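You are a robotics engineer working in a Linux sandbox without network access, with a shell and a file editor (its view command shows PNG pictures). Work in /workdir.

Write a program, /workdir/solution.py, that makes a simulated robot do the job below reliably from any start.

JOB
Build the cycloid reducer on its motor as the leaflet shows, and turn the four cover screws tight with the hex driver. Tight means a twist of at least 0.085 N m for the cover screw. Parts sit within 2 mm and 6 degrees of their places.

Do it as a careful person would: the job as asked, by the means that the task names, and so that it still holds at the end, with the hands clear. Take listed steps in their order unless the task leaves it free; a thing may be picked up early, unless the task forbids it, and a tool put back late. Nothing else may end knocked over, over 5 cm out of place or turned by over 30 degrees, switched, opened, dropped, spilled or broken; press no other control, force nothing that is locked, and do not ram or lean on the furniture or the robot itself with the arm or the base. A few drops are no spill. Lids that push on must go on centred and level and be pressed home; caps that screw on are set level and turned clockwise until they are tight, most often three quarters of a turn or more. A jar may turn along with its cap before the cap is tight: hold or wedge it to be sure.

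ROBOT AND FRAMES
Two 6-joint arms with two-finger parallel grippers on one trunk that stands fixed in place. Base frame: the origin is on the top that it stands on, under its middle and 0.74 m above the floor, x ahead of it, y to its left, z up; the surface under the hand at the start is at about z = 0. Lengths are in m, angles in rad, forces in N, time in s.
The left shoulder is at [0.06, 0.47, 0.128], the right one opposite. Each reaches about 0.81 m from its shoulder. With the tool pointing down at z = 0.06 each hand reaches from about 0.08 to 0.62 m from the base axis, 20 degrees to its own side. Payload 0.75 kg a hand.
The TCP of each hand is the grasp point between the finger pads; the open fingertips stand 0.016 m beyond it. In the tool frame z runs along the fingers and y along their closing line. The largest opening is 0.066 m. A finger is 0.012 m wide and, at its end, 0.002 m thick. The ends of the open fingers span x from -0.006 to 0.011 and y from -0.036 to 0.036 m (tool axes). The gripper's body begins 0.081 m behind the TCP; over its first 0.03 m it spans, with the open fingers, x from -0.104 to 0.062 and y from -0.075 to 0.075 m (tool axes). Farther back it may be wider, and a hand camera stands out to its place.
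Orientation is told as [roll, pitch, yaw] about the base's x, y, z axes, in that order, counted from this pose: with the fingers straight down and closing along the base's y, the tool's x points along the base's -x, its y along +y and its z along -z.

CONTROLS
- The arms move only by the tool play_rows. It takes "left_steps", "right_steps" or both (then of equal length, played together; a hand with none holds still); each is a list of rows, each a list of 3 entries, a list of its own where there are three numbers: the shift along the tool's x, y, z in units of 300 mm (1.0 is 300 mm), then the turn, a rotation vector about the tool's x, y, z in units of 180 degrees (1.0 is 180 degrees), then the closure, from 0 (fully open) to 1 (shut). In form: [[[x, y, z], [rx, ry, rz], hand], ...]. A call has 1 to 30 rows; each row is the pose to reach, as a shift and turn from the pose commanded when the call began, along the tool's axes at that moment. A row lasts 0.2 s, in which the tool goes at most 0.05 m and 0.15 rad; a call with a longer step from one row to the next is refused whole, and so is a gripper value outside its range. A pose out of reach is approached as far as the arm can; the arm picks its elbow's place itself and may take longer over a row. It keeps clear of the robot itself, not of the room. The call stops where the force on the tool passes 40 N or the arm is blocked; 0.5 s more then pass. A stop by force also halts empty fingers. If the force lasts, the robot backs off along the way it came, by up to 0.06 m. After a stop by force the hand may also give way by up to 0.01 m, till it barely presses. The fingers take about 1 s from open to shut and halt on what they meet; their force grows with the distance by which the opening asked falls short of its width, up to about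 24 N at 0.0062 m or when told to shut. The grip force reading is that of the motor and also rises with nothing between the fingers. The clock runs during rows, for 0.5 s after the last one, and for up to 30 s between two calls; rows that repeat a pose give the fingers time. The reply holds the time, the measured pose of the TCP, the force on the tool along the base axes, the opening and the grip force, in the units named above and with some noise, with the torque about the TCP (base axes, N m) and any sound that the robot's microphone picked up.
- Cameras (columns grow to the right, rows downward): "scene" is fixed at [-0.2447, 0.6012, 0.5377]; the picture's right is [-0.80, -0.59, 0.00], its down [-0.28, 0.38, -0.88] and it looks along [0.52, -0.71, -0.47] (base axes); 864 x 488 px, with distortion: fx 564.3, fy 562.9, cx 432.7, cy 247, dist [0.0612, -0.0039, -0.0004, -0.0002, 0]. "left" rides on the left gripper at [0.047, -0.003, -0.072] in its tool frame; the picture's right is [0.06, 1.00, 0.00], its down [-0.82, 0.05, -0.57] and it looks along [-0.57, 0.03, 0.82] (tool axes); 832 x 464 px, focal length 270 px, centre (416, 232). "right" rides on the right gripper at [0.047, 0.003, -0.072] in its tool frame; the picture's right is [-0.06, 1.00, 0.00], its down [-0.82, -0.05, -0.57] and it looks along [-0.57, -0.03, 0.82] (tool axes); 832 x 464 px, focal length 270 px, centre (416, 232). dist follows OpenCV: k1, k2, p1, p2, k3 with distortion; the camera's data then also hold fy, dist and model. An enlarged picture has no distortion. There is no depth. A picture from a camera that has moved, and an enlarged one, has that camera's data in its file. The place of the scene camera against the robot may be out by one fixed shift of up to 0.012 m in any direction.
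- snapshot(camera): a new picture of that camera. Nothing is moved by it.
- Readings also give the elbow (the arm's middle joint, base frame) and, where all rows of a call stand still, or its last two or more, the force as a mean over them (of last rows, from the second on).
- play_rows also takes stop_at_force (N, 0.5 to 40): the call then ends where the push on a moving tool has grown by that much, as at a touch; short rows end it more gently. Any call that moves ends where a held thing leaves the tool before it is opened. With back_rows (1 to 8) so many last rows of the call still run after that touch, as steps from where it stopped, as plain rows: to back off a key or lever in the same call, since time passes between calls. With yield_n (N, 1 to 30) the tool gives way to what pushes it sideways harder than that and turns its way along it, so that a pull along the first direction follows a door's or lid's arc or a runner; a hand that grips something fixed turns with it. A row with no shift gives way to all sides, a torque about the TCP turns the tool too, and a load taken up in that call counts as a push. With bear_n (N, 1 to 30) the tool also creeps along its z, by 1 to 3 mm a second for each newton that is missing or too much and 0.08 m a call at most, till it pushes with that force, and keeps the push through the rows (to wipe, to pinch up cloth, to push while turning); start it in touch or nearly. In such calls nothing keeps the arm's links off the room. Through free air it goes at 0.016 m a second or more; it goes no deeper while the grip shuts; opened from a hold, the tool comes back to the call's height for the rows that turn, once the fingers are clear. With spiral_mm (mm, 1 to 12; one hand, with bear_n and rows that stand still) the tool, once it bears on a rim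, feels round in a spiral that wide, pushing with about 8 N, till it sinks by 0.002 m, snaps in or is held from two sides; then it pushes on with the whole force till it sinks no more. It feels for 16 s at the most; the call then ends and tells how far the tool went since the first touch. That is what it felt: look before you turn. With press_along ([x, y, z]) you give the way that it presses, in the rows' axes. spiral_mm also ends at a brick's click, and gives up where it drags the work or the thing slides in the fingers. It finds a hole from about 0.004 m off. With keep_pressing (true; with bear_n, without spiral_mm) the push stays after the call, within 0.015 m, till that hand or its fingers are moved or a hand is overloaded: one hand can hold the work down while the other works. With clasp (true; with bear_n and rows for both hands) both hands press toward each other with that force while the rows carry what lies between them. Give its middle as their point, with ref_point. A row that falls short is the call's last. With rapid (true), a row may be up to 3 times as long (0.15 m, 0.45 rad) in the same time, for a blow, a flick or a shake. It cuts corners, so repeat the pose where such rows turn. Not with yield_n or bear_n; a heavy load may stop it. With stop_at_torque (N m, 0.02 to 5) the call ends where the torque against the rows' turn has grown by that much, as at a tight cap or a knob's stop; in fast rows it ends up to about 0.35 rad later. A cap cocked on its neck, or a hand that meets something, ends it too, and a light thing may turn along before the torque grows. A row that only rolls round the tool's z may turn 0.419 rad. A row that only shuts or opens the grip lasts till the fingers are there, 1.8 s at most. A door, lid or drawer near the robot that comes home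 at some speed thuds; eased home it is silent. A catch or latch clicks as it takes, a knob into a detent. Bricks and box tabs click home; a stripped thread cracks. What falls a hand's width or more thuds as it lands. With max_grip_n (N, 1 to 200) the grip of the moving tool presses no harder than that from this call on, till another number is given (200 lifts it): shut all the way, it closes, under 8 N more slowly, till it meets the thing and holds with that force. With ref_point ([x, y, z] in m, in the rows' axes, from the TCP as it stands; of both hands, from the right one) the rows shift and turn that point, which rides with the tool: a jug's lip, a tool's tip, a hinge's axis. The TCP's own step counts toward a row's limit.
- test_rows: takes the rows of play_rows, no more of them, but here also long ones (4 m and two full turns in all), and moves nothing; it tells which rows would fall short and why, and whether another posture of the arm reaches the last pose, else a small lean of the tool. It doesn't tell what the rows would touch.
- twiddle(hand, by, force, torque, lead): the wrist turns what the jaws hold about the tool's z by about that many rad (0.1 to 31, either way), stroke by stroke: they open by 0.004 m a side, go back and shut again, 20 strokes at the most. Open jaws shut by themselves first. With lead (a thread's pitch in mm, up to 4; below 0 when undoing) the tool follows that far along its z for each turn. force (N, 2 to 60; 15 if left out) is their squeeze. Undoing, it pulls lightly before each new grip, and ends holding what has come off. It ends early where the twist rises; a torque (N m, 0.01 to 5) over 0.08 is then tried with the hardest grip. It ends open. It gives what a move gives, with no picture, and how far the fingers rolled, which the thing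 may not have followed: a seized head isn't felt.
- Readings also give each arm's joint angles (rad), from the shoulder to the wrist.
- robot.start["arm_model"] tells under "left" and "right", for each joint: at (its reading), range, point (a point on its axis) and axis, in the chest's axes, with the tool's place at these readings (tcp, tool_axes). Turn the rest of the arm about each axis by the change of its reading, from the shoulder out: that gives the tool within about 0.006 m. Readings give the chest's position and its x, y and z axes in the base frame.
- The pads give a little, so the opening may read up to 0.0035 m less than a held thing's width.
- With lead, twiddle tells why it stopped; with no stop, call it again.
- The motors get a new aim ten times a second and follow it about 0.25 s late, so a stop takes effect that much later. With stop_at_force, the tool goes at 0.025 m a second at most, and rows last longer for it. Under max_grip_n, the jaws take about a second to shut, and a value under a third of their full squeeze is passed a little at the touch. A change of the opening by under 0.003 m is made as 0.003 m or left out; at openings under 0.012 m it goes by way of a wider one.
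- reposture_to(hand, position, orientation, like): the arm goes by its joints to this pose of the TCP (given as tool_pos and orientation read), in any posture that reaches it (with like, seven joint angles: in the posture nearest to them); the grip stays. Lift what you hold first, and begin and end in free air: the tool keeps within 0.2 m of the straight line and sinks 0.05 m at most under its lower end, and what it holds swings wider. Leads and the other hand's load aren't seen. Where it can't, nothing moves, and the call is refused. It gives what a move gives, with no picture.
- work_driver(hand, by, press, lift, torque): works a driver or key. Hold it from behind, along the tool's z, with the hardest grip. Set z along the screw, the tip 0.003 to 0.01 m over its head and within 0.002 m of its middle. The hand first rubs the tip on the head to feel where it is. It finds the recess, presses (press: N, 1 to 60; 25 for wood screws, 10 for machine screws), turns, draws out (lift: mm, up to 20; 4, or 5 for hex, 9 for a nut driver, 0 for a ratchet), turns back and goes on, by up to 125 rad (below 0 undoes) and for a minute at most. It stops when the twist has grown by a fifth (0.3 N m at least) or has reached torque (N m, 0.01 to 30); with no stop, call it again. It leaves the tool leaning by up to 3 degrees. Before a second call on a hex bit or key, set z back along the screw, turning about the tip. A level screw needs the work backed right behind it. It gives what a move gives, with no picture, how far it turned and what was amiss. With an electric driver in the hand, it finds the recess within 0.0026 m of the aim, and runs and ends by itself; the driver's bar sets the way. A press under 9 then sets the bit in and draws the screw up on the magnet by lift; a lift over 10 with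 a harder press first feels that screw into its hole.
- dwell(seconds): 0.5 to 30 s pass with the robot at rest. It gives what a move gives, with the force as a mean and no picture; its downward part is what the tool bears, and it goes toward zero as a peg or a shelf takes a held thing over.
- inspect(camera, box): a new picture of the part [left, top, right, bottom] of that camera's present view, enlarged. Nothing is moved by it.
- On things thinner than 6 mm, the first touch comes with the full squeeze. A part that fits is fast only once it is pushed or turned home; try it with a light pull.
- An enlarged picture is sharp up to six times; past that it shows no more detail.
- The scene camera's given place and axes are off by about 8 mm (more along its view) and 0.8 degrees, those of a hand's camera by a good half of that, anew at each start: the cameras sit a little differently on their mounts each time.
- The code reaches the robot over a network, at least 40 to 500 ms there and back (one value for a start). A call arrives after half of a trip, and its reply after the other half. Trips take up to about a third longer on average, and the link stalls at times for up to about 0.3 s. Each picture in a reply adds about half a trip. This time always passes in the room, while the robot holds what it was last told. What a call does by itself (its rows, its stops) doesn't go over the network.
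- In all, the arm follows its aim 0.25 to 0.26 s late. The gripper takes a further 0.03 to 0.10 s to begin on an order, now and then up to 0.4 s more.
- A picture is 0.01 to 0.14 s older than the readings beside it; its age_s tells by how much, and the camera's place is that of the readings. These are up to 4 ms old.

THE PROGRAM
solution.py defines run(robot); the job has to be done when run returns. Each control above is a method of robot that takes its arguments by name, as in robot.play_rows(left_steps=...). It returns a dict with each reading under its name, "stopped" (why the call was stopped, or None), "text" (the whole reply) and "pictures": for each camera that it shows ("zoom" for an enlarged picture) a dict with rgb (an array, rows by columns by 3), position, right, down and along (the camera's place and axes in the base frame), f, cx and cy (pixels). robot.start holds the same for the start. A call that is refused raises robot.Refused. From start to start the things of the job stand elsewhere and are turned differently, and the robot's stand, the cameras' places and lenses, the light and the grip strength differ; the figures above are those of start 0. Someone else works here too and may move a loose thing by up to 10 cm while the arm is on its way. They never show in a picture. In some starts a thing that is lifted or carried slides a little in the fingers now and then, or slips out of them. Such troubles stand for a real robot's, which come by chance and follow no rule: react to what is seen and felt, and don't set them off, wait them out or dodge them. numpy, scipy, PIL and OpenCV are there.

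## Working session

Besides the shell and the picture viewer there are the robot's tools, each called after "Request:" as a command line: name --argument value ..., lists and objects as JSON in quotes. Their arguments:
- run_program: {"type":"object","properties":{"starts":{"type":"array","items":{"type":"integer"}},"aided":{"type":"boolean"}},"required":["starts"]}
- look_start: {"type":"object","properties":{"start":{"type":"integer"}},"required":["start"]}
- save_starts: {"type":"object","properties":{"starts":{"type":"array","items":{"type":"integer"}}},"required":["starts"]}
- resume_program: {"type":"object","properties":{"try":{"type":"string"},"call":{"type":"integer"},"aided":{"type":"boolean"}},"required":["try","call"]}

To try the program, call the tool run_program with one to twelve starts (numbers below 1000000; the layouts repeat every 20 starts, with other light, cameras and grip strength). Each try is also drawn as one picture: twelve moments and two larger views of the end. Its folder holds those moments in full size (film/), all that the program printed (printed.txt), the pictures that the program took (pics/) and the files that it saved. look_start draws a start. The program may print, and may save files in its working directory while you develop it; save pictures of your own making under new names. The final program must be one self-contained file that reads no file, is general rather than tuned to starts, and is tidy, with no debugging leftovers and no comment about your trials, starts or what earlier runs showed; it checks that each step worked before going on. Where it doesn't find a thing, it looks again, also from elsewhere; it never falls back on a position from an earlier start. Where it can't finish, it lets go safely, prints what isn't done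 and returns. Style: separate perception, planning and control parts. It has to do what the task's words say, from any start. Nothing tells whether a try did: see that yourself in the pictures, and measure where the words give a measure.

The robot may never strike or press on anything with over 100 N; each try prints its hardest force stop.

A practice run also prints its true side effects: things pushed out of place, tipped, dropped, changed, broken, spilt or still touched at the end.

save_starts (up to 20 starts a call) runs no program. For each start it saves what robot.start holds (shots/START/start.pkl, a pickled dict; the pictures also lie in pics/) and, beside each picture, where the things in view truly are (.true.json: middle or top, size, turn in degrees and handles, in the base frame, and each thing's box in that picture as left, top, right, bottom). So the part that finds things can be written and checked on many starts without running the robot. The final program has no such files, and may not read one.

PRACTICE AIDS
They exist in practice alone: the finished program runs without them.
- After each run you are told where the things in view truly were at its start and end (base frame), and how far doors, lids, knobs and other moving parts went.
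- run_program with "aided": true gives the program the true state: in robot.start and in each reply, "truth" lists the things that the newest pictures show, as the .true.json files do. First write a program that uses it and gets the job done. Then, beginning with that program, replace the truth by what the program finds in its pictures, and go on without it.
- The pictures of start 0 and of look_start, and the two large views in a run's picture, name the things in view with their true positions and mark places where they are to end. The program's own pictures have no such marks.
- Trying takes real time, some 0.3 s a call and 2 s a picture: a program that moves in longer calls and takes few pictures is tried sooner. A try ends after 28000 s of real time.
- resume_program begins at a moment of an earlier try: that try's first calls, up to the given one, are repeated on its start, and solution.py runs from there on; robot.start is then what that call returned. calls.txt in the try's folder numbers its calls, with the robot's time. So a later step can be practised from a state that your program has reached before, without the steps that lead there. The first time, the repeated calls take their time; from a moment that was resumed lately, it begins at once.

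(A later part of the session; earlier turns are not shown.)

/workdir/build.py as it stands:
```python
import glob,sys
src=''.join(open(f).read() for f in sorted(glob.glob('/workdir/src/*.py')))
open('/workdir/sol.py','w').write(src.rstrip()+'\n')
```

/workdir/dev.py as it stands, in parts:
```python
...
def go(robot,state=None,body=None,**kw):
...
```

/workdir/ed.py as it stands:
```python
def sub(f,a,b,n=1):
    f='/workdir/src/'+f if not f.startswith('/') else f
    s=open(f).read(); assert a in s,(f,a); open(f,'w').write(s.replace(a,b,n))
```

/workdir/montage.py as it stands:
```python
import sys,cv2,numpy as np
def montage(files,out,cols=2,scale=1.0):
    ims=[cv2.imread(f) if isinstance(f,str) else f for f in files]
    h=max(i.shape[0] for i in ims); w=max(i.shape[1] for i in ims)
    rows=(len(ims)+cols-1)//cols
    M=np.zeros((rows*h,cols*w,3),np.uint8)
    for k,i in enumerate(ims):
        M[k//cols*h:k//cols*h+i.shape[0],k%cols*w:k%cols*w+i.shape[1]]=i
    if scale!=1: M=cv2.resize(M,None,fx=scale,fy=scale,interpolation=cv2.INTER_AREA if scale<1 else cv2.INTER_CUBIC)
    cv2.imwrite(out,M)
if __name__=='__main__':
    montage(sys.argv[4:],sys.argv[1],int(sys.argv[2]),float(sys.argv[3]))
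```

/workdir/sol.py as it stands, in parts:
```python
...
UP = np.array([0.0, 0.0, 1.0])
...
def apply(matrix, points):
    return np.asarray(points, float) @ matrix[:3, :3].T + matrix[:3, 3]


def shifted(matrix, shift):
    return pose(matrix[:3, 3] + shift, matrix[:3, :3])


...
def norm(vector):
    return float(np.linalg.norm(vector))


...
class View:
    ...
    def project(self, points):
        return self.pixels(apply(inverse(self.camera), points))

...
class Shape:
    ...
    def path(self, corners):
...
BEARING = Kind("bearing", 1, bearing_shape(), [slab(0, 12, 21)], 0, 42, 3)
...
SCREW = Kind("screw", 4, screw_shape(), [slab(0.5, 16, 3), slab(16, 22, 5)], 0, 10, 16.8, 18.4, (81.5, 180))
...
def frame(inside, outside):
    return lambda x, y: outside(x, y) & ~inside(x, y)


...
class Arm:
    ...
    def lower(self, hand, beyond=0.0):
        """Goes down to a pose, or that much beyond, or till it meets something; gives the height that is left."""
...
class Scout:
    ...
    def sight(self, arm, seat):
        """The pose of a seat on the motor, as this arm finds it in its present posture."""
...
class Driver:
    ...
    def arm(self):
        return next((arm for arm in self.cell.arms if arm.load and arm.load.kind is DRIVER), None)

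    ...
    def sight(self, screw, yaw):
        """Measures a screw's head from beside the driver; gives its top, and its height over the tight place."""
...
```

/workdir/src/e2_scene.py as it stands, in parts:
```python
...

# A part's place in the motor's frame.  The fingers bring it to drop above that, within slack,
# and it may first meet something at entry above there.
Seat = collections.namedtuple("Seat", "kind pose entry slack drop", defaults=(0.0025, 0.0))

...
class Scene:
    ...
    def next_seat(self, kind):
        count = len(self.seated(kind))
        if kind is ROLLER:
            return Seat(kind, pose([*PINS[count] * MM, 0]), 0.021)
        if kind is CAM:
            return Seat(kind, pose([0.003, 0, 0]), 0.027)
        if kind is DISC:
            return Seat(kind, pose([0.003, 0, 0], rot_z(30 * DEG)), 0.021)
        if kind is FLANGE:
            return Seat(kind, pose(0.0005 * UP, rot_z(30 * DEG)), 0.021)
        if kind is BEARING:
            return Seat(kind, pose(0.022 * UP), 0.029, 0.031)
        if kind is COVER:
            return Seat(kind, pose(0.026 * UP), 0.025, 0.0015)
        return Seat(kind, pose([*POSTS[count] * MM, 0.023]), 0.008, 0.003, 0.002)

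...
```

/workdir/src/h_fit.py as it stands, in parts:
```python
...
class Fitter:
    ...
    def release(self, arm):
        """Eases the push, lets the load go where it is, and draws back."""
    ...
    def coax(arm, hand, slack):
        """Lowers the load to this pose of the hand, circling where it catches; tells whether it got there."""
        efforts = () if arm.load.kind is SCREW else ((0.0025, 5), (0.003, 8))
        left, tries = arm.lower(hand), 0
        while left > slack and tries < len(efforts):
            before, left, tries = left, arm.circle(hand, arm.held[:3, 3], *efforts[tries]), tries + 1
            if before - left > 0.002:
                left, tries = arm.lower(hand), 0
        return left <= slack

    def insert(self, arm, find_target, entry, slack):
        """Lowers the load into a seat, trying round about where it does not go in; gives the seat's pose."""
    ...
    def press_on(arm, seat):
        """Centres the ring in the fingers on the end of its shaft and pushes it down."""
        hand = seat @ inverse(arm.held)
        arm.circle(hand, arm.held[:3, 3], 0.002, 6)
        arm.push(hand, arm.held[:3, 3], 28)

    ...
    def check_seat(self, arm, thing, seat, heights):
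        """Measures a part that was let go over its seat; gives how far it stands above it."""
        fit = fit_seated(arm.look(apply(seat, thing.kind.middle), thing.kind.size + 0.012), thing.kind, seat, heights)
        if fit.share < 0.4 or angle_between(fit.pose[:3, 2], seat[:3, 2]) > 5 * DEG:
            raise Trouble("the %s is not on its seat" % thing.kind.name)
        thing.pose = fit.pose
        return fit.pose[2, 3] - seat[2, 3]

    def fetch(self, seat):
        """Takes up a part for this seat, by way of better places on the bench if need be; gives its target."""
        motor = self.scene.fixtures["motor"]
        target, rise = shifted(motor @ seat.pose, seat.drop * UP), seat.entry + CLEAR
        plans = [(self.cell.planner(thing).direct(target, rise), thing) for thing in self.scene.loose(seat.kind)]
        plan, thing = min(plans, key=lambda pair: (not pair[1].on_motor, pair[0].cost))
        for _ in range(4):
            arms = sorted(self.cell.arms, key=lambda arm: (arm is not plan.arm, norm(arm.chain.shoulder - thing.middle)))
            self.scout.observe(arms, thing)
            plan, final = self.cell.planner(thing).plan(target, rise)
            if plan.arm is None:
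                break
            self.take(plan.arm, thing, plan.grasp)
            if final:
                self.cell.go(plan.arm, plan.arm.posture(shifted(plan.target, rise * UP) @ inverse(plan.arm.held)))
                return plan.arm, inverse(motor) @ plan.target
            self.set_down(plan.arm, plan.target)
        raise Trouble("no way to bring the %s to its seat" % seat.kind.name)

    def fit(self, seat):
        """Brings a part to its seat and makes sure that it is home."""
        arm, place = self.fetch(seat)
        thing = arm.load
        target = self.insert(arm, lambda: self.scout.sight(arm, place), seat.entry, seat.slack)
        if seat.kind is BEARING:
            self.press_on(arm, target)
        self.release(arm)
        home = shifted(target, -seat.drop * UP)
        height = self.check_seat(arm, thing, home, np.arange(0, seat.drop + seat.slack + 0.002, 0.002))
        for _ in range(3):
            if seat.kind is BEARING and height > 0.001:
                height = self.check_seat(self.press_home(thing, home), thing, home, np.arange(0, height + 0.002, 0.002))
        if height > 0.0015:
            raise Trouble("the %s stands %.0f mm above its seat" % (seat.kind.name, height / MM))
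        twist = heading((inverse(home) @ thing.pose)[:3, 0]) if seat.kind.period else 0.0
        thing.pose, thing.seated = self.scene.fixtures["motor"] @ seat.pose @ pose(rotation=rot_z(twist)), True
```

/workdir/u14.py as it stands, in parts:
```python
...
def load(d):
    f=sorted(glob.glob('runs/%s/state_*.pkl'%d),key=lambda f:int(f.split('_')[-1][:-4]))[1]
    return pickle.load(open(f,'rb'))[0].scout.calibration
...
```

```bash
cd /workdir; grep -E "CYCLE|TEXT|Error" runs/051_start7/log.txt | cut -d' ' -f4- | cut -c1-120
```

```text
0 -0.001 z97 t0 y165 | z94 t0 y125 [-2.2, -0.5, 9.7] | z94 t0 y125 0
1 -0.001 z99 t0 y125 | z94 t0 y124 [-1.3, 1.2, 6.4] | z94 t0 y124 0
2 -0.001 z94 t0 y120 | z94 t0 y119 [-5.3, -4.8, 10.0] | z94 t0 y119 0
3 -0.001 z94 t0 y117 | z94 t0 y116 [-3.3, -2.4, 8.7] | z94 t0 y116 0
4 -0.001 z94 t0 y116 | z94 t0 y116 [-4.9, -4.6, 10.1] | z94 t0 y116 0
5 -0.001 z94 t0 y115 | z94 t0 y114 [-3.7, -2.7, 9.8] | z94 t0 y114 0
6 -0.001 z94 t0 y113 | z94 t0 y113 [-2.4, -1.5, 8.1] | z94 t0 y113 0
7 -0.001 z94 t0 y107 | z94 t0 y106 [-6.5, -4.0, 13.7] | z94 t0 y106 0
8 -0.001 z94 t0 y106 | z94 t0 y106 [-4.4, -2.2, 12.1] | z94 t0 y106 0
9 -0.001 z94 t0 y107 | z94 t0 y107 [-1.7, -0.3, 6.8] | z94 t0 y108 0
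10 -0.001 z94 t0 y109 | z94 t0 y108 [-3.3, -2.6, 11.1] | z94 t0 y108 0
11 -0.001 z94 t0 y107 | z94 t0 y106 [-5.1, -7.5, 11.3] | z94 t0 y106 0
12 -0.001 z94 t0 y107 | z94 t0 y106 [0.4, 2.1, 7.8] | z94 t0 y107 0
13 -0.001 z94 t0 y111 | z94 t0 y111 [-0.2, 0.6, 4.9] | z94 t0 y111 0
14 -0.001 z94 t0 y111 | z94 t0 y111 [-2.8, 0.5, 8.9] | z94 t0 y111 0
15 -0.001 z94 t0 y112 | z94 t0 y112 [-5.2, -4.4, 7.6] | z94 t0 y112 0
16 -0.001 z94 t0 y112 | z94 t0 y111 [-6.1, -4.3, 9.8] | z94 t0 y112 0
17 -0.001 z94 t0 y113 | z94 t0 y113 [-5.5, -3.4, 10.3] | z94 t0 y112 0
18 -0.001 z94 t0 y113 | z94 t0 y112 [-0.9, 3.9, 10.3] | z94 t0 y112 0
19 -0.001 z94 t0 y116 | z94 t0 y116 [-1.4, 1.5, 8.2] | z94 t0 y116 0
20 -0.001 z94 t0 y116 | z94 t0 y115 [-0.6, 0.9, 5.6] | z94 t0 y115 0
21 -0.001 z94 t0 y115 | z94 t0 y114 [-2.5, 0.6, 8.2] | z94 t0 y114 0
22 -0.001 z94 t0 y113 | z94 t0 y113 [-2.7, 0.7, 11.6] | z94 t0 y113 0
23 -0.001 z94 t0 y114 | z94 t0 y114 [-2.5, 0.9, 10.9] | z94 t0 y114 0
24 -0.001 z94 t0 y114 | z94 t0 y113 [-4.4, -2.5, 9.2] | z94 t0 y114 0
25 0.004 z94 t0 y113 | z94 t0 y113 [-0.1, 2.3, 4.8] | z94 t0 y113 0
26 0.004 z94 t0 y115 | z94 t0 y114 [-0.4, 3.6, 4.9] | z94 t0 y115 0
27 0.004 z94 t0 y117 | z94 t0 y117 [2.0, 4.6, 1.6] | z94 t0 y116 0
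28 0.004 z94 t0 y116 | z94 t0 y116 [1.0, 2.5, 1.2] | z94 t0 y116 0
29 0.004 z94 t0 y116 | z94 t0 y116 [1.7, 4.8, 5.1] | z94 t0 y116 0
30 0.004 z94 t0 y115 | z94 t0 y115 [-0.6, 0.2, 1.3] | z94 t0 y115 0
31 0.004 z94 t0 y116 | z94 t0 y116 [3.1, 8.2, 2.8] | z94 t0 y116 0
32 0.004 z94 t0 y115 | z94 t0 y114 [-0.3, 3.3, 3.8] | z94 t0 y114 0
33 0.004 z94 t0 y114 | z94 t0 y114 [-1.8, -1.1, 4.6] | z94 t0 y114 0
34 0.004 z94 t0 y115 | z94 t0 y115 [3.1, 7.6, 3.4] | z94 t0 y115 0
35 0.004 z94 t0 y115 | z94 t0 y115 [2.4, 7.2, 2.5] | z94 t0 y115 0
36 0.004 z94 t0 y115 | z94 t0 y115 [0.2, 3.4, 4.4] | z94 t0 y115 0
37 0.004 z94 t0 y117 | z94 t0 y116 [0.5, 0.6, 0.5] | z94 t0 y116 0
38 0.004 z94 t0 y116 | z94 t0 y116 [3.0, 9.5, 3.3] | z94 t0 y116 0
39 0.004 z94 t0 y117 | z94 t0 y116 [3.6, 7.0, 0.0] | z94 t0 y116 0
40 0.004 z94 t0 y116 | z94 t0 y116 [-0.4, 3.6, 5.4] | z94 t0 y116 0
41 0.004 z94 t0 y117 | z94 t0 y116 [3.0, 9.3, 2.8] | z94 t0 y116 0
42 0.004 z94 t0 y116 | z94 t0 y115 [0.3, 2.6, 4.9] | z94 t0 y115 0
43 0.004 z94 t0 y115 | z94 t0 y115 [-0.5, 0.9, 1.4] | z94 t0 y115 0
44 0.004 z94 t0 y115 | z94 t0 y115 [-0.6, -1.8, 0.6] | z94 t0 y115 0
45 0.004 z94 t0 y115 | z94 t0 y114 [-1.0, 1.0, 3.5] | z94 t0 y115 0
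46 0.004 z94 t0 y116 | z94 t0 y115 [-0.1, 2.2, 2.4] | z94 t0 y116 0
47 0.004 z94 t0 y116 | z94 t0 y116 [1.2, 7.2, 3.2] | z94 t0 y116 0
48 0.004 z94 t0 y117 | z94 t0 y116 [2.2, 4.7, 1.0] | z94 t0 y116 0
49 0.004 z94 t0 y116 | z94 t0 y116 [0.7, 3.9, 1.3] | z94 t0 y116 0
50 0.004 z94 t0 y115 | z94 t0 y115 [-0.4, -0.9, 1.8] | z94 t0 y115 0
51 0.004 z94 t0 y115 | z94 t0 y115 [0.3, -0.8, -0.1] | z94 t0 y115 0
52 0.004 z94 t0 y115 | z94 t0 y114 [1.3, 2.7, -0.4] | z94 t0 y115 0
53 0.004 z94 t0 y115 | z94 t0 y115 [-0.2, 6.0, 4.6] | z94 t0 y115 0
54 0.004 z94 t0 y116 | z94 t0 y116 [0.6, 3.8, 1.7] | z94 t0 y117 0
55 0.004 z94 t0 y116 | z94 t0 y116 [0.6, 0.5, 1.5] | z94 t0 y115 0
56 0.004 z94 t0 y115 | z94 t0 y115 [-0.7, -3.1, -0.6] | z94 t0 y115 0
57 0.004 z94 t0 y114 | z94 t0 y114 [-0.4, 4.1, 5.5] | z94 t0 y114 0
58 0.004 z94 t0 y115 | z94 t0 y114 [1.6, 4.8, 4.1] | z94 t0 y115 0
59 0.004 z94 t0 y116 | z94 t0 y116 [0.5, 3.9, 2.7] | z94 t0 y115 0
```

```bash
cd /workdir; ls runs/051_start7/pics | grep png | head -12 | tr '\n' ' '; ls runs/049_start7/pics | grep png| tr '\n' ' '; head -12 runs/051_start7/log.txt | cut -c1-150; python3 - <<'E'
import cv2,glob,numpy as np
A=sorted(glob.glob('runs/051_start7/pics/*zoom*.png'))[4:8]+sorted(glob.glob('runs/049_start7/pics/*zoom*.png'))[:4]
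ims=[]
for f in A:
    im=cv2.imread(f).astype(float);im=(255*(im/255)**0.55).astype(np.uint8);ims.append(cv2.resize(im[60:400,246:586],None,fx=1.2,fy=1.2))
cv2.imwrite('v/m.png',np.vstack([np.hstack(ims[:4]),np.hstack(ims[4:])]))
E
```

```text
1002_zoom.png 1004_zoom.png 1007_zoom.png 1011_zoom.png 1013_zoom.png 1016_zoom.png 1020_zoom.png 1022_zoom.png 1025_zoom.png 1029_zoom.png 1031_zoom.png 1034_zoom.png 608_zoom.png 611_zoom.png 613_zoom.png 615_zoom.png [529 744s] 086_fallen_screw 0.98/183 [ 0.4  1.  -1.2 -0.  -0.   4.8] true-err [-3.9 -2.4 -0.7] tilt 81 0.1s
[529 744s] take right screw at [ 338. -154.    5.] lean 40 cost 0.0
[532 751s]  087_resting_screw 0.98/103 [ 0.2 -0.4 -0.6 -0.  -0.  -0. ] true-err [-3.7 -2.8 -0.1] tilt 81 0.1s
[535 754s]  sink -> [ 0.1 -0.4  0.2 -0.3 -0.1  0.2] trim [-0.5  0.4  0.6]
[540 760s]  lower -> [-0.1  1.1  0.6  0.3  0.1  0.3] F[0.1, -0.5, 5.3]
[542 763s] take -> w 8.6
[543 768s] insert right lean 41
[544 768s]  088_held_screw 0.88/203 [ 0.1 -0.2 -1.1 -2.9 -1.   0. ] true-err [-4.4 -2.7 -0.9] tilt 5 0.1s
[545 768s]  089_assembly 0.56/520 [-0.5 -0.3  0.7  0.3  0.6 -0. ]  0.5s
[548 772s]  sink -> [-0.5  0.   0.5  0.2 -0.   0.5] trim [ 0.3 -1.1 -0.3]
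[553 777s]  lower -> [ 0.4 -0.9 -0.7 -0.2 -0.1  0.1] F[-0.8, -4.1, 1.6]
[560 782s] CYCLE 0 -0.001 z97 t0 y165 | z94 t0 y125 [-2.2, -0.5, 9.7] | z94 t0 y125 0
```

View /workdir/v/m.png

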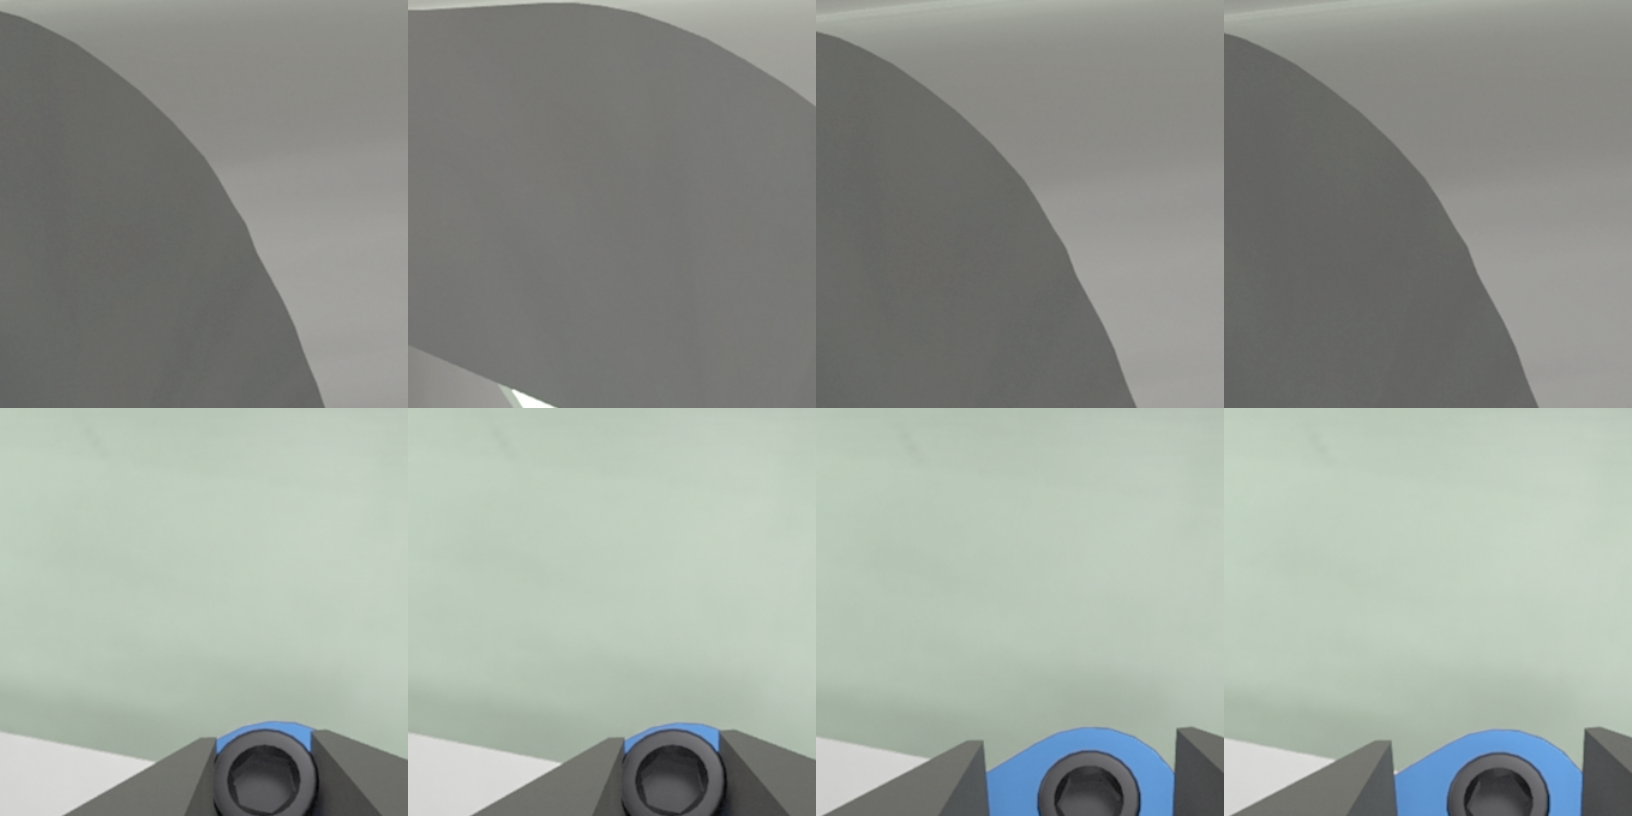

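```bash
cd /workdir; python3 - <<'E'
from dev import *
import glob
ims=[]
for D in ('runs/046_start7','runs/044_start16'):
  fs=sorted(glob.glob(D+'/fits/*screw.pkl'))
  for i,f in enumerate(fs):
    if 'seated' in f:
        for g in (fs[i-1],f):
            n,a,k,P,tr=pickle.load(open(g,'rb'));c=apply(P,SCREW.middle)
            t=min((t for t in tr if 'screw' in t['name']),key=lambda t:norm(c-t['centre']));print(g[-22:-10],t['centre'],t['yaw'],t['tilt'],end=' | ')
            v=a[0];im=cv2.warpPerspective(v.rgb[...,::-1],(lambda H:H)(cv2.getPerspectiveTransform(v.project(apply(P,0.022*UP)+np.array([[-1,-1,0],[1,-1,0],[1,1,0],[-1,1,0]])*.006).astype(np.float32),np.float32([[0,200],[200,200],[200,0],[0,0]]))),(200,200))
            ims.append(np.clip(im*2.8,0,255).astype(np.uint8))
        print()
ims=ims[:6]+ims[-2:]
cv2.imwrite('v/m.png',np.hstack(ims))
E
```

```text
its/088_held [0.37, -0.029, 0.123] 177.0 3 | s/090_seated [0.372, -0.032, 0.094] -149.0 0 | 
its/097_held [0.37, 0.072, 0.121] -166.0 0 | s/099_seated [0.372, 0.072, 0.094] -167.0 0 | 
its/102_held [0.268, 0.073, 0.121] -90.0 1 | s/104_seated [0.268, 0.072, 0.094] -91.0 0 | 
its/117_held [0.264, -0.029, 0.126] 164.0 3 | s/119_seated [0.279, -0.029, 0.097] 102.0 80 | 
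its/136_held [0.263, -0.036, 0.126] 157.0 2 | s/138_seated [0.264, -0.034, 0.104] 157.0 0 | 
its/096_held [0.42, 0.018, 0.122] -132.0 2 | s/098_seated [0.422, 0.018, 0.094] -131.0 0 | 
```

View /workdir/v/m.png

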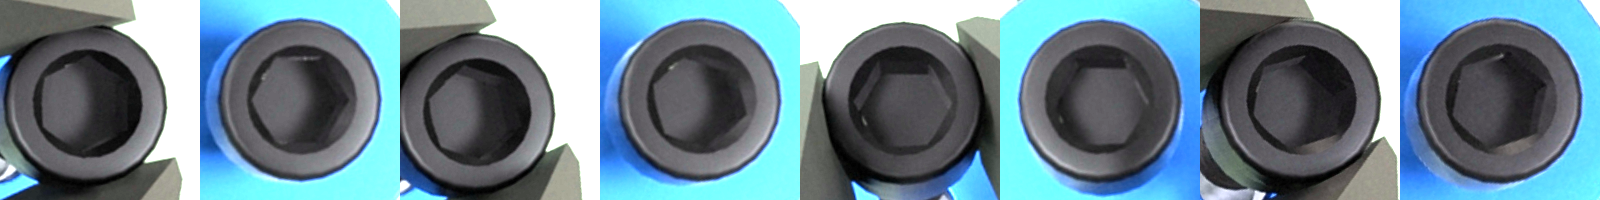

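```bash
cd /workdir; python3 - <<'E'
from ed import sub
sub('e2_scene.py','''# A part's place in the motor's frame.  The fingers bring it to drop above that, within slack,
# and it may first meet something at entry above there.
Seat = collections.namedtuple("Seat", "kind pose entry slack drop", defaults=(0.0025, 0.0))''','''# A part's place in the motor's frame.  It may first meet something at entry above there,
# and the fingers have to bring it to within slack.
Seat = collections.namedtuple("Seat", "kind pose entry slack", defaults=(0.0025,))''')
sub('e2_scene.py','0.023]), 0.008, 0.003, 0.002)','0.023]), 0.010)')
sub('h_fit.py','shifted(motor @ seat.pose, seat.drop * UP), seat.entry','motor @ seat.pose, seat.entry')
sub('h_fit.py','''        target = self.insert(arm, lambda: self.scout.sight(arm, place), seat.entry, seat.slack)
        if seat.kind is BEARING:
            self.press_on(arm, target)
        self.release(arm)
        home = shifted(target, -seat.drop * UP)
        height = self.check_seat(arm, thing, home, np.arange(0, seat.drop + seat.slack + 0.002, 0.002))
''','''        home = self.insert(arm, lambda: self.scout.sight(arm, place), seat.entry, seat.slack)
        if seat.kind is BEARING:
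            self.press_on(arm, home)
        self.release(arm)
        height = self.check_seat(arm, thing, home, np.arange(0, seat.slack + 0.002, 0.002))
''')
sub('h_fit.py','''        efforts = () if arm.load.kind is SCREW else ((0.0025, 5), (0.003, 8))
        left, tries = arm.lower(hand), 0
''','''        efforts, beyond = ((), 0.002) if arm.load.kind is SCREW else (((0.0025, 5), (0.003, 8)), 0.0)
        left, tries = arm.lower(hand, beyond), 0
''')
E
python3 build.py; cat > solution.py <<'E'
import sys,os; sys.path.insert(0,'/workdir')
import dev
def run(robot):
    S={2:580,4:647,7:526,16:523}
    n=int(os.getcwd().split('start')[-1].split('_')[0])
    dev.go(robot,state='/workdir/runs/044_start%d/state_%d.pkl'%(n,S[n]),max_trouble=3)
E
```

```text
(no output)
```

Request:
resume_program --try "044_start7" --call 526 --aided true

```text
start 7: the program ran to its end; ended at 1725 s after 629 calls; force stops 0; side effects: cy driver is still touched; picture: runs/052_start7/film.png
truly, at the start (base frame, m): ring roller middle [0.289, 0.204, 0.008], turned 95.0 degrees; ring roller middle [0.105, 0.031, 0.008], turned 150.0 degrees; ring roller middle [0.254, 0.285, 0.008], turned 132.0 degrees; ring roller middle [0.25, 0.156, 0.008], turned -78.0 degrees; ring roller middle [0.198, -0.041, 0.008], turned 46.0 degrees; ring roller middle [0.399, 0.146, 0.008], turned -45.0 degrees; ring roller middle [0.218, 0.205, 0.008], turned -95.0 degrees; eccentric cam middle [0.174, 0.303, 0.009], turned 152.0 degrees; cycloid disc middle [0.36, 0.274, 0.009], turned -89.0 degrees; output flange middle [0.18, 0.121, 0.025], turned -137.0 degrees; output bearing middle [0.403, -0.097, 0.006], turned -155.0 degrees; reducer cover middle [0.366, -0.41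, 0.01], turned -76.0 degrees; cover screw middle [0.342, -0.152, 0.004], turned 65.0 degrees; cover screw middle [0.145, -0.05, 0.004], turned -11.0 degrees; cover screw middle [0.451, -0.193, 0.004], turned 16.0 degrees; cover screw middle [0.262, -0.106, 0.004], turned -166.0 degrees
truly, at the end (base frame, m): ring roller middle [0.301, 0.06, 0.068], turned 82.0 degrees; ring roller middle [0.32, -0.024, 0.068], turned 120.0 degrees; ring roller middle [0.339, 0.06, 0.068], turned -78.0 degrees; ring roller middle [0.354, -0.007, 0.068], turned 14.0 degrees; ring roller middle [0.277, 0.03, 0.068], turned -98.0 degrees; cycloid disc middle [0.32, 0.018, 0.069], turned -91.0 degrees; output flange middle [0.32, 0.02, 0.086], turned -149.0 degrees; reducer cover middle [0.32, 0.021, 0.096], turned 0.0 degrees; cover screw middle [0.372, -0.032, 0.094], turned 171.0 degrees; cover screw middle [0.268, 0.072, 0.088], turned -155.0 degrees; cover screw middle [0.372, 0.072, 0.094], turned -167.0 degrees; cover screw middle [0.268, -0.032, 0.094], turned 165.0 degrees; stubby hex driver middle [0.265, 0.04, 0.185], turned 91.0 degrees; leaflet middle [0.579, 0.044, 0.133], turned -89.0 degrees
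Trying again, since the driver does not lie in the fingers as it should
Trying again, since the driver does not lie in the fingers as it should
Trying again, since the driver does not lie in the fingers as it should
Trying again, since the driver does not lie in the fingers as it should
stopped by dev
calls 1155 sim 1725 real 1224 troubles 4
```

```bash
cd /workdir; L=runs/052_start7/log.txt; grep -E "=====|lower|TROUBLE|take|seated" $L | cut -c1-150 | head -40; echo; grep -n "tighten" $L | head; grep -A22 -m1 tighten $L | cut -c1-170
```

```text
[526 0s] fit ===== screw 0
[529 744s]  take right screw at [ 338. -154.    5.] lean 40 cost 0.0
[540 760s]   lower -> [ 1.1  0.2  0.7  0.1 -0.1 -0.2] F[2.2, -0.1, 5.0]
[542 762s]  take -> w 8.7
[553 777s]   lower -> [ 0.7 -0.8 -0.9 -0.1 -0.1 -0.1] F[-1.9, -1.4, 7.1]
[557 781s]  090_seated_screw 0.97/189 [-0.4  0.3 -1.5 -0.3  0.4  0. ] true-err [-4.5 -2.7 -1.5] tilt 0 0.1s
[557 781s] fit ===== screw 1
[561 789s]  take right screw at [ 447. -196.    5.] lean 40 cost 0.0
[572 804s]   lower -> [ 0.8 -0.2  0.4  0.  -0.1  0. ] F[0.3, -1.1, 4.3]
[574 806s]  take -> w 8.9
[585 823s]   lower -> [ 1.3 -0.7  1.8  0.1 -0.4  0.1] F[-1.8, 0.3, 7.9]
[589 827s]  095_seated_screw 0.96/189 [ 0.2 -0.1  1.4  0.2  1.   0. ] true-err [-4.1 -3.  -1.1] tilt 0 0.1s
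[589 827s] fit ===== screw 2
[592 834s]  take right screw at [141. -51.   5.] lean 40 cost 0.0
[603 849s]   lower -> [-0.7  0.8  0.4  0.2  0.1  0.3] F[-2.1, -3.0, 6.8]
[605 851s]  take -> w 8.9
[616 867s]   lower -> [0.  0.3 0.5 0.4 0.2 0. ] F[0.8, -0.5, 8.2]
[620 871s]  100_seated_screw 0.96/189 [-0.4 -0.3  0.  -0.1 -0.7  0. ] true-err [-3.9 -2.5 -1.3] tilt 0 0.1s
[620 871s] fit ===== screw 3
[623 878s]  take right screw at [ 258. -108.    5.] lean 0 cost 0.0
[634 893s]   lower -> [-0.4 -0.3 -1.5  0.  -0.1  0.2] F[2.0, 1.4, 0.8]
[636 896s]  take -> w 8.9
[643 906s]   lower -> [ 0.4  0.4 -1.3 -0.1  0.3  0. ] F[-0.3, -2.4, 8.2]
[649 915s]  take right screw at [ 361. -139.    5.] lean 40 cost 0.0
[660 930s]   lower -> [ 0.2 -0.5  0.2  0.1 -0.2  0.1] F[-1.0, -2.3, 8.5]
[662 933s]  take -> w 8.9
[671 945s]   lower -> [ 0.2  0.2  8.4 -0.  -0.7 -0.2] F[-0.4, 7.8, 11.2]
[680 954s]   lower -> [ 0.3  1.3  8.  -0.  -1.1  0.2] F[-1.2, 7.5, 14.5]
[689 962s]   lower -> [-0.5  0.9  8.2  0.1 -0.5  0.5] F[-0.9, 2.6, 9.8]
[698 971s]   lower -> [-0.4  0.3  8.1 -0.1 -0.6  0.3] F[-0.8, 5.7, 9.5]
[709 982s]   lower -> [ 0.2 -0.4 -0.4  0.  -0.2 -0.1] F[-0.1, 2.8, 2.9]
[713 985s]  115_seated_screw 0.98/190 [ 0.1 -0.2 -2.4  0.3  0.7 -0. ] true-err [-4.8 -2.  -1.6] tilt 0 0.1s
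[713 985s] tighten ===== 4 left
[716 992s]  take right driver at [ 282. -207.   66.] lean 42 cost 0.0
[739 1021s]   lower -> [-0.4  0.1  0.2  0.1 -0.3  0.1] F[0.9, 1.2, 2.9]
[741 1025s]  take -> w 26.0
[747 1034s]  122_seated_screw 0.82/193 [ 0.2  0.1  6.3 -0.1 -0.   0. ] true-err [-3.6 -2.3  0. ] tilt 0 0.1s
[834 1200s]    lower -> [-0.4  0.2 41.4 -0.1  0.   0.2] F[0.0, 2.6, 13.4]
[856 1231s]    lower -> [ 0.8  0.5  0.5 -0.1  0.   0.1] F[0.9, 2.1, 6.5]
[860 1235s]   139_seated_driver 0.68/318 [-0.1  0.3  0.1  0.4  0.2  0.5] true-err [-4.8 -2.4 -1.1] tilt 0 0.0s

78:[713 985s] tighten ===== 4 left
243:[1146 1717s] tighten ===== 4 left
247:[1150 1721s] tighten ===== 4 left
251:[1153 1724s] tighten ===== 4 left
[713 985s] tighten ===== 4 left
[716 992s]  116_fallen_driver 0.64/604 [ 1.8  0.4 -0.9  0.  -0.   0.2] true-err [-3.5 -2.  -0.9] tilt 0 0.1s
[716 992s]  take right driver at [ 282. -207.   66.] lean 42 cost 0.0
[719 998s]   117_resting_driver 0.62/271 [-1.2 -0.6 -0.4  0.2  0.2 -0.1] true-err [-4.6 -2.7 -1.2] tilt 0 0.1s
[722 1001s]   sink -> [ 0.4 -0.3 -1.4  0.2  0.   0.1] trim [-0.7 -0.2  0.3]
[739 1021s]   lower -> [-0.4  0.1  0.2  0.1 -0.3  0.1] F[0.9, 1.2, 2.9]
[741 1025s]  take -> w 26.0
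[742 1025s]  118_held_driver 0.68/535 [ 0.1 -0.5  0.9  0.2 -0.8 -0.2] true-err [-4.4 -2.5 -0.2] tilt 0 0.1s
[742 1025s]  119_held_driver 0.69/538 [ 0.2 -0.6  0.9  0.2 -0.8 -0.2] true-err [-4.4 -2.6 -0.2] tilt 0 0.1s
[745 1034s]  120_held_driver 0.73/540 [ 0.  -0.  -0.1  0.5  0.4  0.2] true-err [-4.1 -2.5 -0.1] tilt 0 0.1s
[746 1034s]  121_assembly 0.58/26 [ 0.5  0.6  0.3 -0.   0.1 -0.1]  0.4s
[747 1034s]  122_seated_screw 0.82/193 [ 0.2  0.1  6.3 -0.1 -0.   0. ] true-err [-3.6 -2.3  0. ] tilt 0 0.1s
[751 1039s]   sink -> [-0.1  0.1 -0.   0.1  0.1  0.1] trim [ 1.  -0.9  1.5]
[752 1039s]   123_held_driver 0.70/539 [ 0.1 -0.   0.1 -0.4 -0.3 -0.2] true-err [-3.9 -1.8  0.1] tilt 1 0.1s
[752 1039s]   124_held_driver 0.70/539 [ 0.1 -0.   0.1 -0.4 -0.3 -0.2] true-err [-3.9 -1.8  0.1] tilt 1 0.1s
[755 1048s]  stroke -> 192>66 tip [ 0.1  0.6 -0.1] True end 66  top 105.0 held [-0.  -0.1  0.  -0.1] T [0.105]
[759 1055s]   sink -> [-0.2 -0.7  0.1 -0.2  0.2 -0. ] trim [ 0.5 -0.5  0.5]
[760 1055s]   125_held_driver 0.71/549 [-0.2  0.4  0.3  1.1  0.7  0.1] true-err [-3.3 -2.4 -0.2] tilt 1 0.1s
[763 1064s]  stroke -> 190>66 tip [-1.3 -0.6 -3.6] True end 66  top 104.7 held [ 0.7 -1.8  0.3 -0.6] T [0.105]
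[767 1071s]   sink -> [-0.2 -0.4  1.   0.3 -0.2 -0.3] trim [ 0.5 -0.8  1.2]
[768 1071s]   126_held_driver 0.74/554 [-0.   0.1 -0.   0.5  0.4 -0.1] true-err [-3.5 -2.4  0.2] tilt 0 0.1s
[771 1079s]  stroke -> 190>66 tip [ 0.9 -0.2  0. ] False end 66  top 104.3 held [ 1.  -2.5  0.3 -0.8] T [0.104]
[775 1086s]   sink -> [-0.7  0.1  0.5  0.2 -0.1  0.2] trim [ 1.2 -1.2  1.2]
```

```bash
cd /workdir; L=runs/052_start7/log.txt; grep -E "stroke|TROUBLE|tighten|seated|stow" $L | tail -n +5 | sed 's/stroke -> //; s/  */ /g' | cut -c1-130 | awk 'NR<28 || NR%3==0 || /TROUBLE|tight|STOP|seated|False/' | head -80
```

```text
[713 985s] tighten ===== 4 left
[747 1034s] 122_seated_screw 0.82/193 [ 0.2 0.1 6.3 -0.1 -0. 0. ] true-err [-3.6 -2.3 0. ] tilt 0 0.1s
[755 1048s] 192>66 tip [ 0.1 0.6 -0.1] True end 66 top 105.0 held [-0. -0.1 0. -0.1] T [0.105]
[763 1064s] 190>66 tip [-1.3 -0.6 -3.6] True end 66 top 104.7 held [ 0.7 -1.8 0.3 -0.6] T [0.105]
[771 1079s] 190>66 tip [ 0.9 -0.2 0. ] False end 66 top 104.3 held [ 1. -2.5 0.3 -0.8] T [0.104]
[779 1095s] 190>66 tip [-0.8 0. -1.2] True end 66 top 104.3 held [ 0.8 -2.2 0.4 -0.7] T [0.104]
[787 1111s] 190>66 tip [-0.5 -0.3 -3.7] True end 66 top 104.0 held [ 2.2 -4. 0.7 -1.8] T [0.104]
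[795 1127s] 190>66 tip [ 0.2 -0.9 -3.7] True end 66 top 103.6 held [ 3.3 -5.4 0.8 -2.4] T [0.104]
[803 1143s] 190>66 tip [ 0.2 -0.3 -3.5] True end 66 top 103.3 held [ 3.6 -5.6 0.8 -2.7] T [0.103]
[811 1159s] 190>66 tip [ 0.6 -1. -0. ] True end 66 top 102.9 held [ 4.3 -6.7 1.1 -3.2] T [0.103]
[819 1175s] 190>66 tip [ 1. -0.4 0.2] False end 66 top 102.6 held [ 5. -7.4 1.4 -3.5] T [0.103]
[827 1190s] 190>66 tip [ 0.4 -1.6 0.2] False end 66 top 102.6 held [ 5.3 -8.2 1.8 -3.9] T [0.103]
[827 1190s] stow 
[860 1235s] 139_seated_driver 0.68/318 [-0.1 0.3 0.1 0.4 0.2 0.5] true-err [-4.8 -2.4 -1.1] tilt 0 0.0s
[895 1284s] 146_seated_screw 0.85/168 [-0. 0.3 4. -0.1 0. -0. ] true-err [-3.8 -2.1 0.7] tilt 0 0.1s
[903 1298s] 192>66 tip [ 0.3 0.6 -0.5] False end 66 top 102.7 held [ 0.3 -0.7 -0. -0.4] T [0.102]
[911 1313s] 190>66 tip [ 0.4 -1.2 -0.3] False end 66 top 102.7 held [ 0.6 -2.9 0.1 -0.6] T [0.102]
[919 1329s] 190>66 tip [-0.9 0.1 -0.7] False end 66 top 102.7 held [ 0.3 -2.7 0.2 -0.6] T [0.102]
[927 1346s] 190>66 tip [-1.3 -0.2 -1. ] False end 66 top 102.7 held [-0.1 -2.5 0.1 -0.2] T [0.102]
[935 1361s] 190>66 tip [ 0.1 -0.2 -1. ] True end 66 top 102.7 held [-0.3 -2.3 0.1 0. ] T [0.102]
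[943 1377s] 190>66 tip [ 0.4 -0.5 -1. ] False end 66 top 102.4 held [ 1.5 -4.2 0.6 -1.3] T [0.102]
[951 1393s] 190>66 tip [ 0.1 0. -1.2] False end 66 top 102.4 held [ 0.9 -3.9 0.5 -0.8] T [0.101]
[959 1408s] 190>66 tip [ 2.5 -0.9 -1.3] False end 66 top 102.4 held [ 0.7 -3.9 0.6 -0.8] T [0.101]
[967 1424s] 190>66 tip [-0.4 -0.5 -2.4] True end 66 top 102.4 held [ 0.5 -3.6 0.5 -0.6] T [0.101]
[975 1440s] 190>66 tip [ 0.4 0.8 -1.5] True end 66 top 102.0 held [ 0.9 -3.7 0.6 -1. ] T [0.101]
[983 1456s] 190>66 tip [ 1.8 -1.6 -1.3] False end 66 top 101.7 held [ 1. -4.5 1.3 -1.1] T [0.1]
[991 1472s] 190>66 tip [-0.6 -0.5 -2.7] True end 66 top 101.7 held [ 0.7 -4.1 1.3 -0.7] T [0.1]
[1007 1503s] 190>66 tip [ 0.9 -0.8 -1.5] False end 66 top 101.0 held [ 2.2 -5.5 1.3 -1.8] T [0.1]
[1015 1520s] 190>66 tip [ 0.9 -1.2 -1.5] True end 66 top 101.0 held [ 1.8 -5.2 1.3 -1.6] T [0.099]
[1023 1536s] 190>66 tip [ 0.2 -1.2 -1.7] False end 66 top 100.7 held [ 2. -5.8 1.4 -1.7] T [0.099]
[1031 1552s] 190>66 tip [ 1. -0.5 -1.6] False end 66 top 100.7 held [ 3.1 -7.9 1.7 -2.4] T [0.099]
[1039 1568s] 190>66 tip [ 1.2 -0.9 -1.5] False end 66 top 100.7 held [ 3.5 -8.9 1.8 -2.6] T [0.099]
[1073 1613s] 170_seated_driver 0.69/315 [-0.8 -0.1 -0.1 0.4 0.1 0.6] true-err [-4.5 -2.6 -1.1] tilt 0 0.0s
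[1108 1661s] 177_seated_screw 0.88/193 [ 0.1 0. 0.4 -0.6 0. 0. ] true-err [-3.6 -2.4 0.1] tilt 0 0.1s
[1124 1686s] 164>100 tip [-0.4 -1. -3.7] True end 119 STOP top 98.9 held [ 1.8 -2.5 -0.1 -1.1] T [0.099]
[1132 1697s] 123>100 tip [ 1.1 -0.1 -4.1] True end 100 top 98.8 held [ 2.1 -2.6 0.2 -1.3] T [0.099]
[1145 1715s] TROUBLE Trouble('the driver does not lie in the fingers as it should')
[1146 1717s] tighten ===== 4 left
[1149 1719s] TROUBLE Trouble('the driver does not lie in the fingers as it should')
[1150 1721s] tighten ===== 4 left
[1152 1722s] TROUBLE Trouble('the driver does not lie in the fingers as it should')
[1153 1724s] tighten ===== 4 left
[1155 1725s] TROUBLE Trouble('the driver does not lie in the fingers as it should')
```

```bash
cd /workdir; D=runs/052_start7/fits; tail -24 runs/052_start7/log.txt | cut -c1-150 | head -14; python3 montage.py v/m.png 2 1.0 $D/126*.jpg $D/122*.jpg $(ls $D/*held_driver.jpg | tail -1) $D/177*.jpg
```

```text
[1124 1686s]  stroke -> 164>100 tip [-0.4 -1.  -3.7] True end 119 STOP top 98.9 held [ 1.8 -2.5 -0.1 -1.1] T [0.099]
[1128 1691s]   sink -> [ 1.1 -0.1  1.5  0.2  0.1  0.1] trim [  0.   -0.3 -10.9]
[1129 1691s]   180_held_driver 0.74/588 [0.  0.  0.3 0.3 0.  2.3] true-err [-3.7 -2.2  0.3] tilt 0 0.1s
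[1132 1697s]  stroke -> 123>100 tip [ 1.1 -0.1 -4.1] True end 100  top 98.8 held [ 2.1 -2.6  0.2 -1.3] T [0.099]
[1136 1702s]   sink -> [ 0.8 -1.   1.9 -0.3 -0.2 -0.1] trim [  0.3   0.  -10.6]
[1137 1702s]   181_held_driver 0.50/591 [-0.1  1.5 -0.7  2.9  1.4  7.2] true-err [-3.3 -1.1 -0.2] tilt 5 0.1s
[1137 1702s]   182_held_driver 0.53/540 [-0.1  1.3 -0.2  4.4  1.4  3.5] true-err [-3.4 -1.4  0.3] tilt 5 0.1s
[1140 1710s]  stroke -> 164>100 tip [-1.9  1.7 -2.6] True end 100  top 98.7 held [ 5.7 -7.7  0.4 -3.9] T [0.099]
[1144 1715s]   sink -> [ 0.8 -0.2 -1.1 -0.1 -0.1 -0.1] trim [  0.1   0.1 -11.6]
[1145 1715s]   183_held_driver 0.47/570 [ 0.5 -0.2  1.   3.3  0.   9. ] true-err [-3.7 -1.4 -0.5] tilt 5 0.1s
[1145 1715s]   184_held_driver 0.44/559 [ 1.1 -2.8  4.2  3.5  0.1  7.3] true-err [-3.2 -4.   2.7] tilt 5 0.1s
[1145 1715s] TROUBLE Trouble('the driver does not lie in the fingers as it should')
[1146 1717s] tighten ===== 4 left
[1149 1719s]  185_held_driver 0.47/576 [0.6 0.  0.6 2.4 0.2 9.1] true-err [-3.8 -0.8 -1.1] tilt 5 0.1s
```

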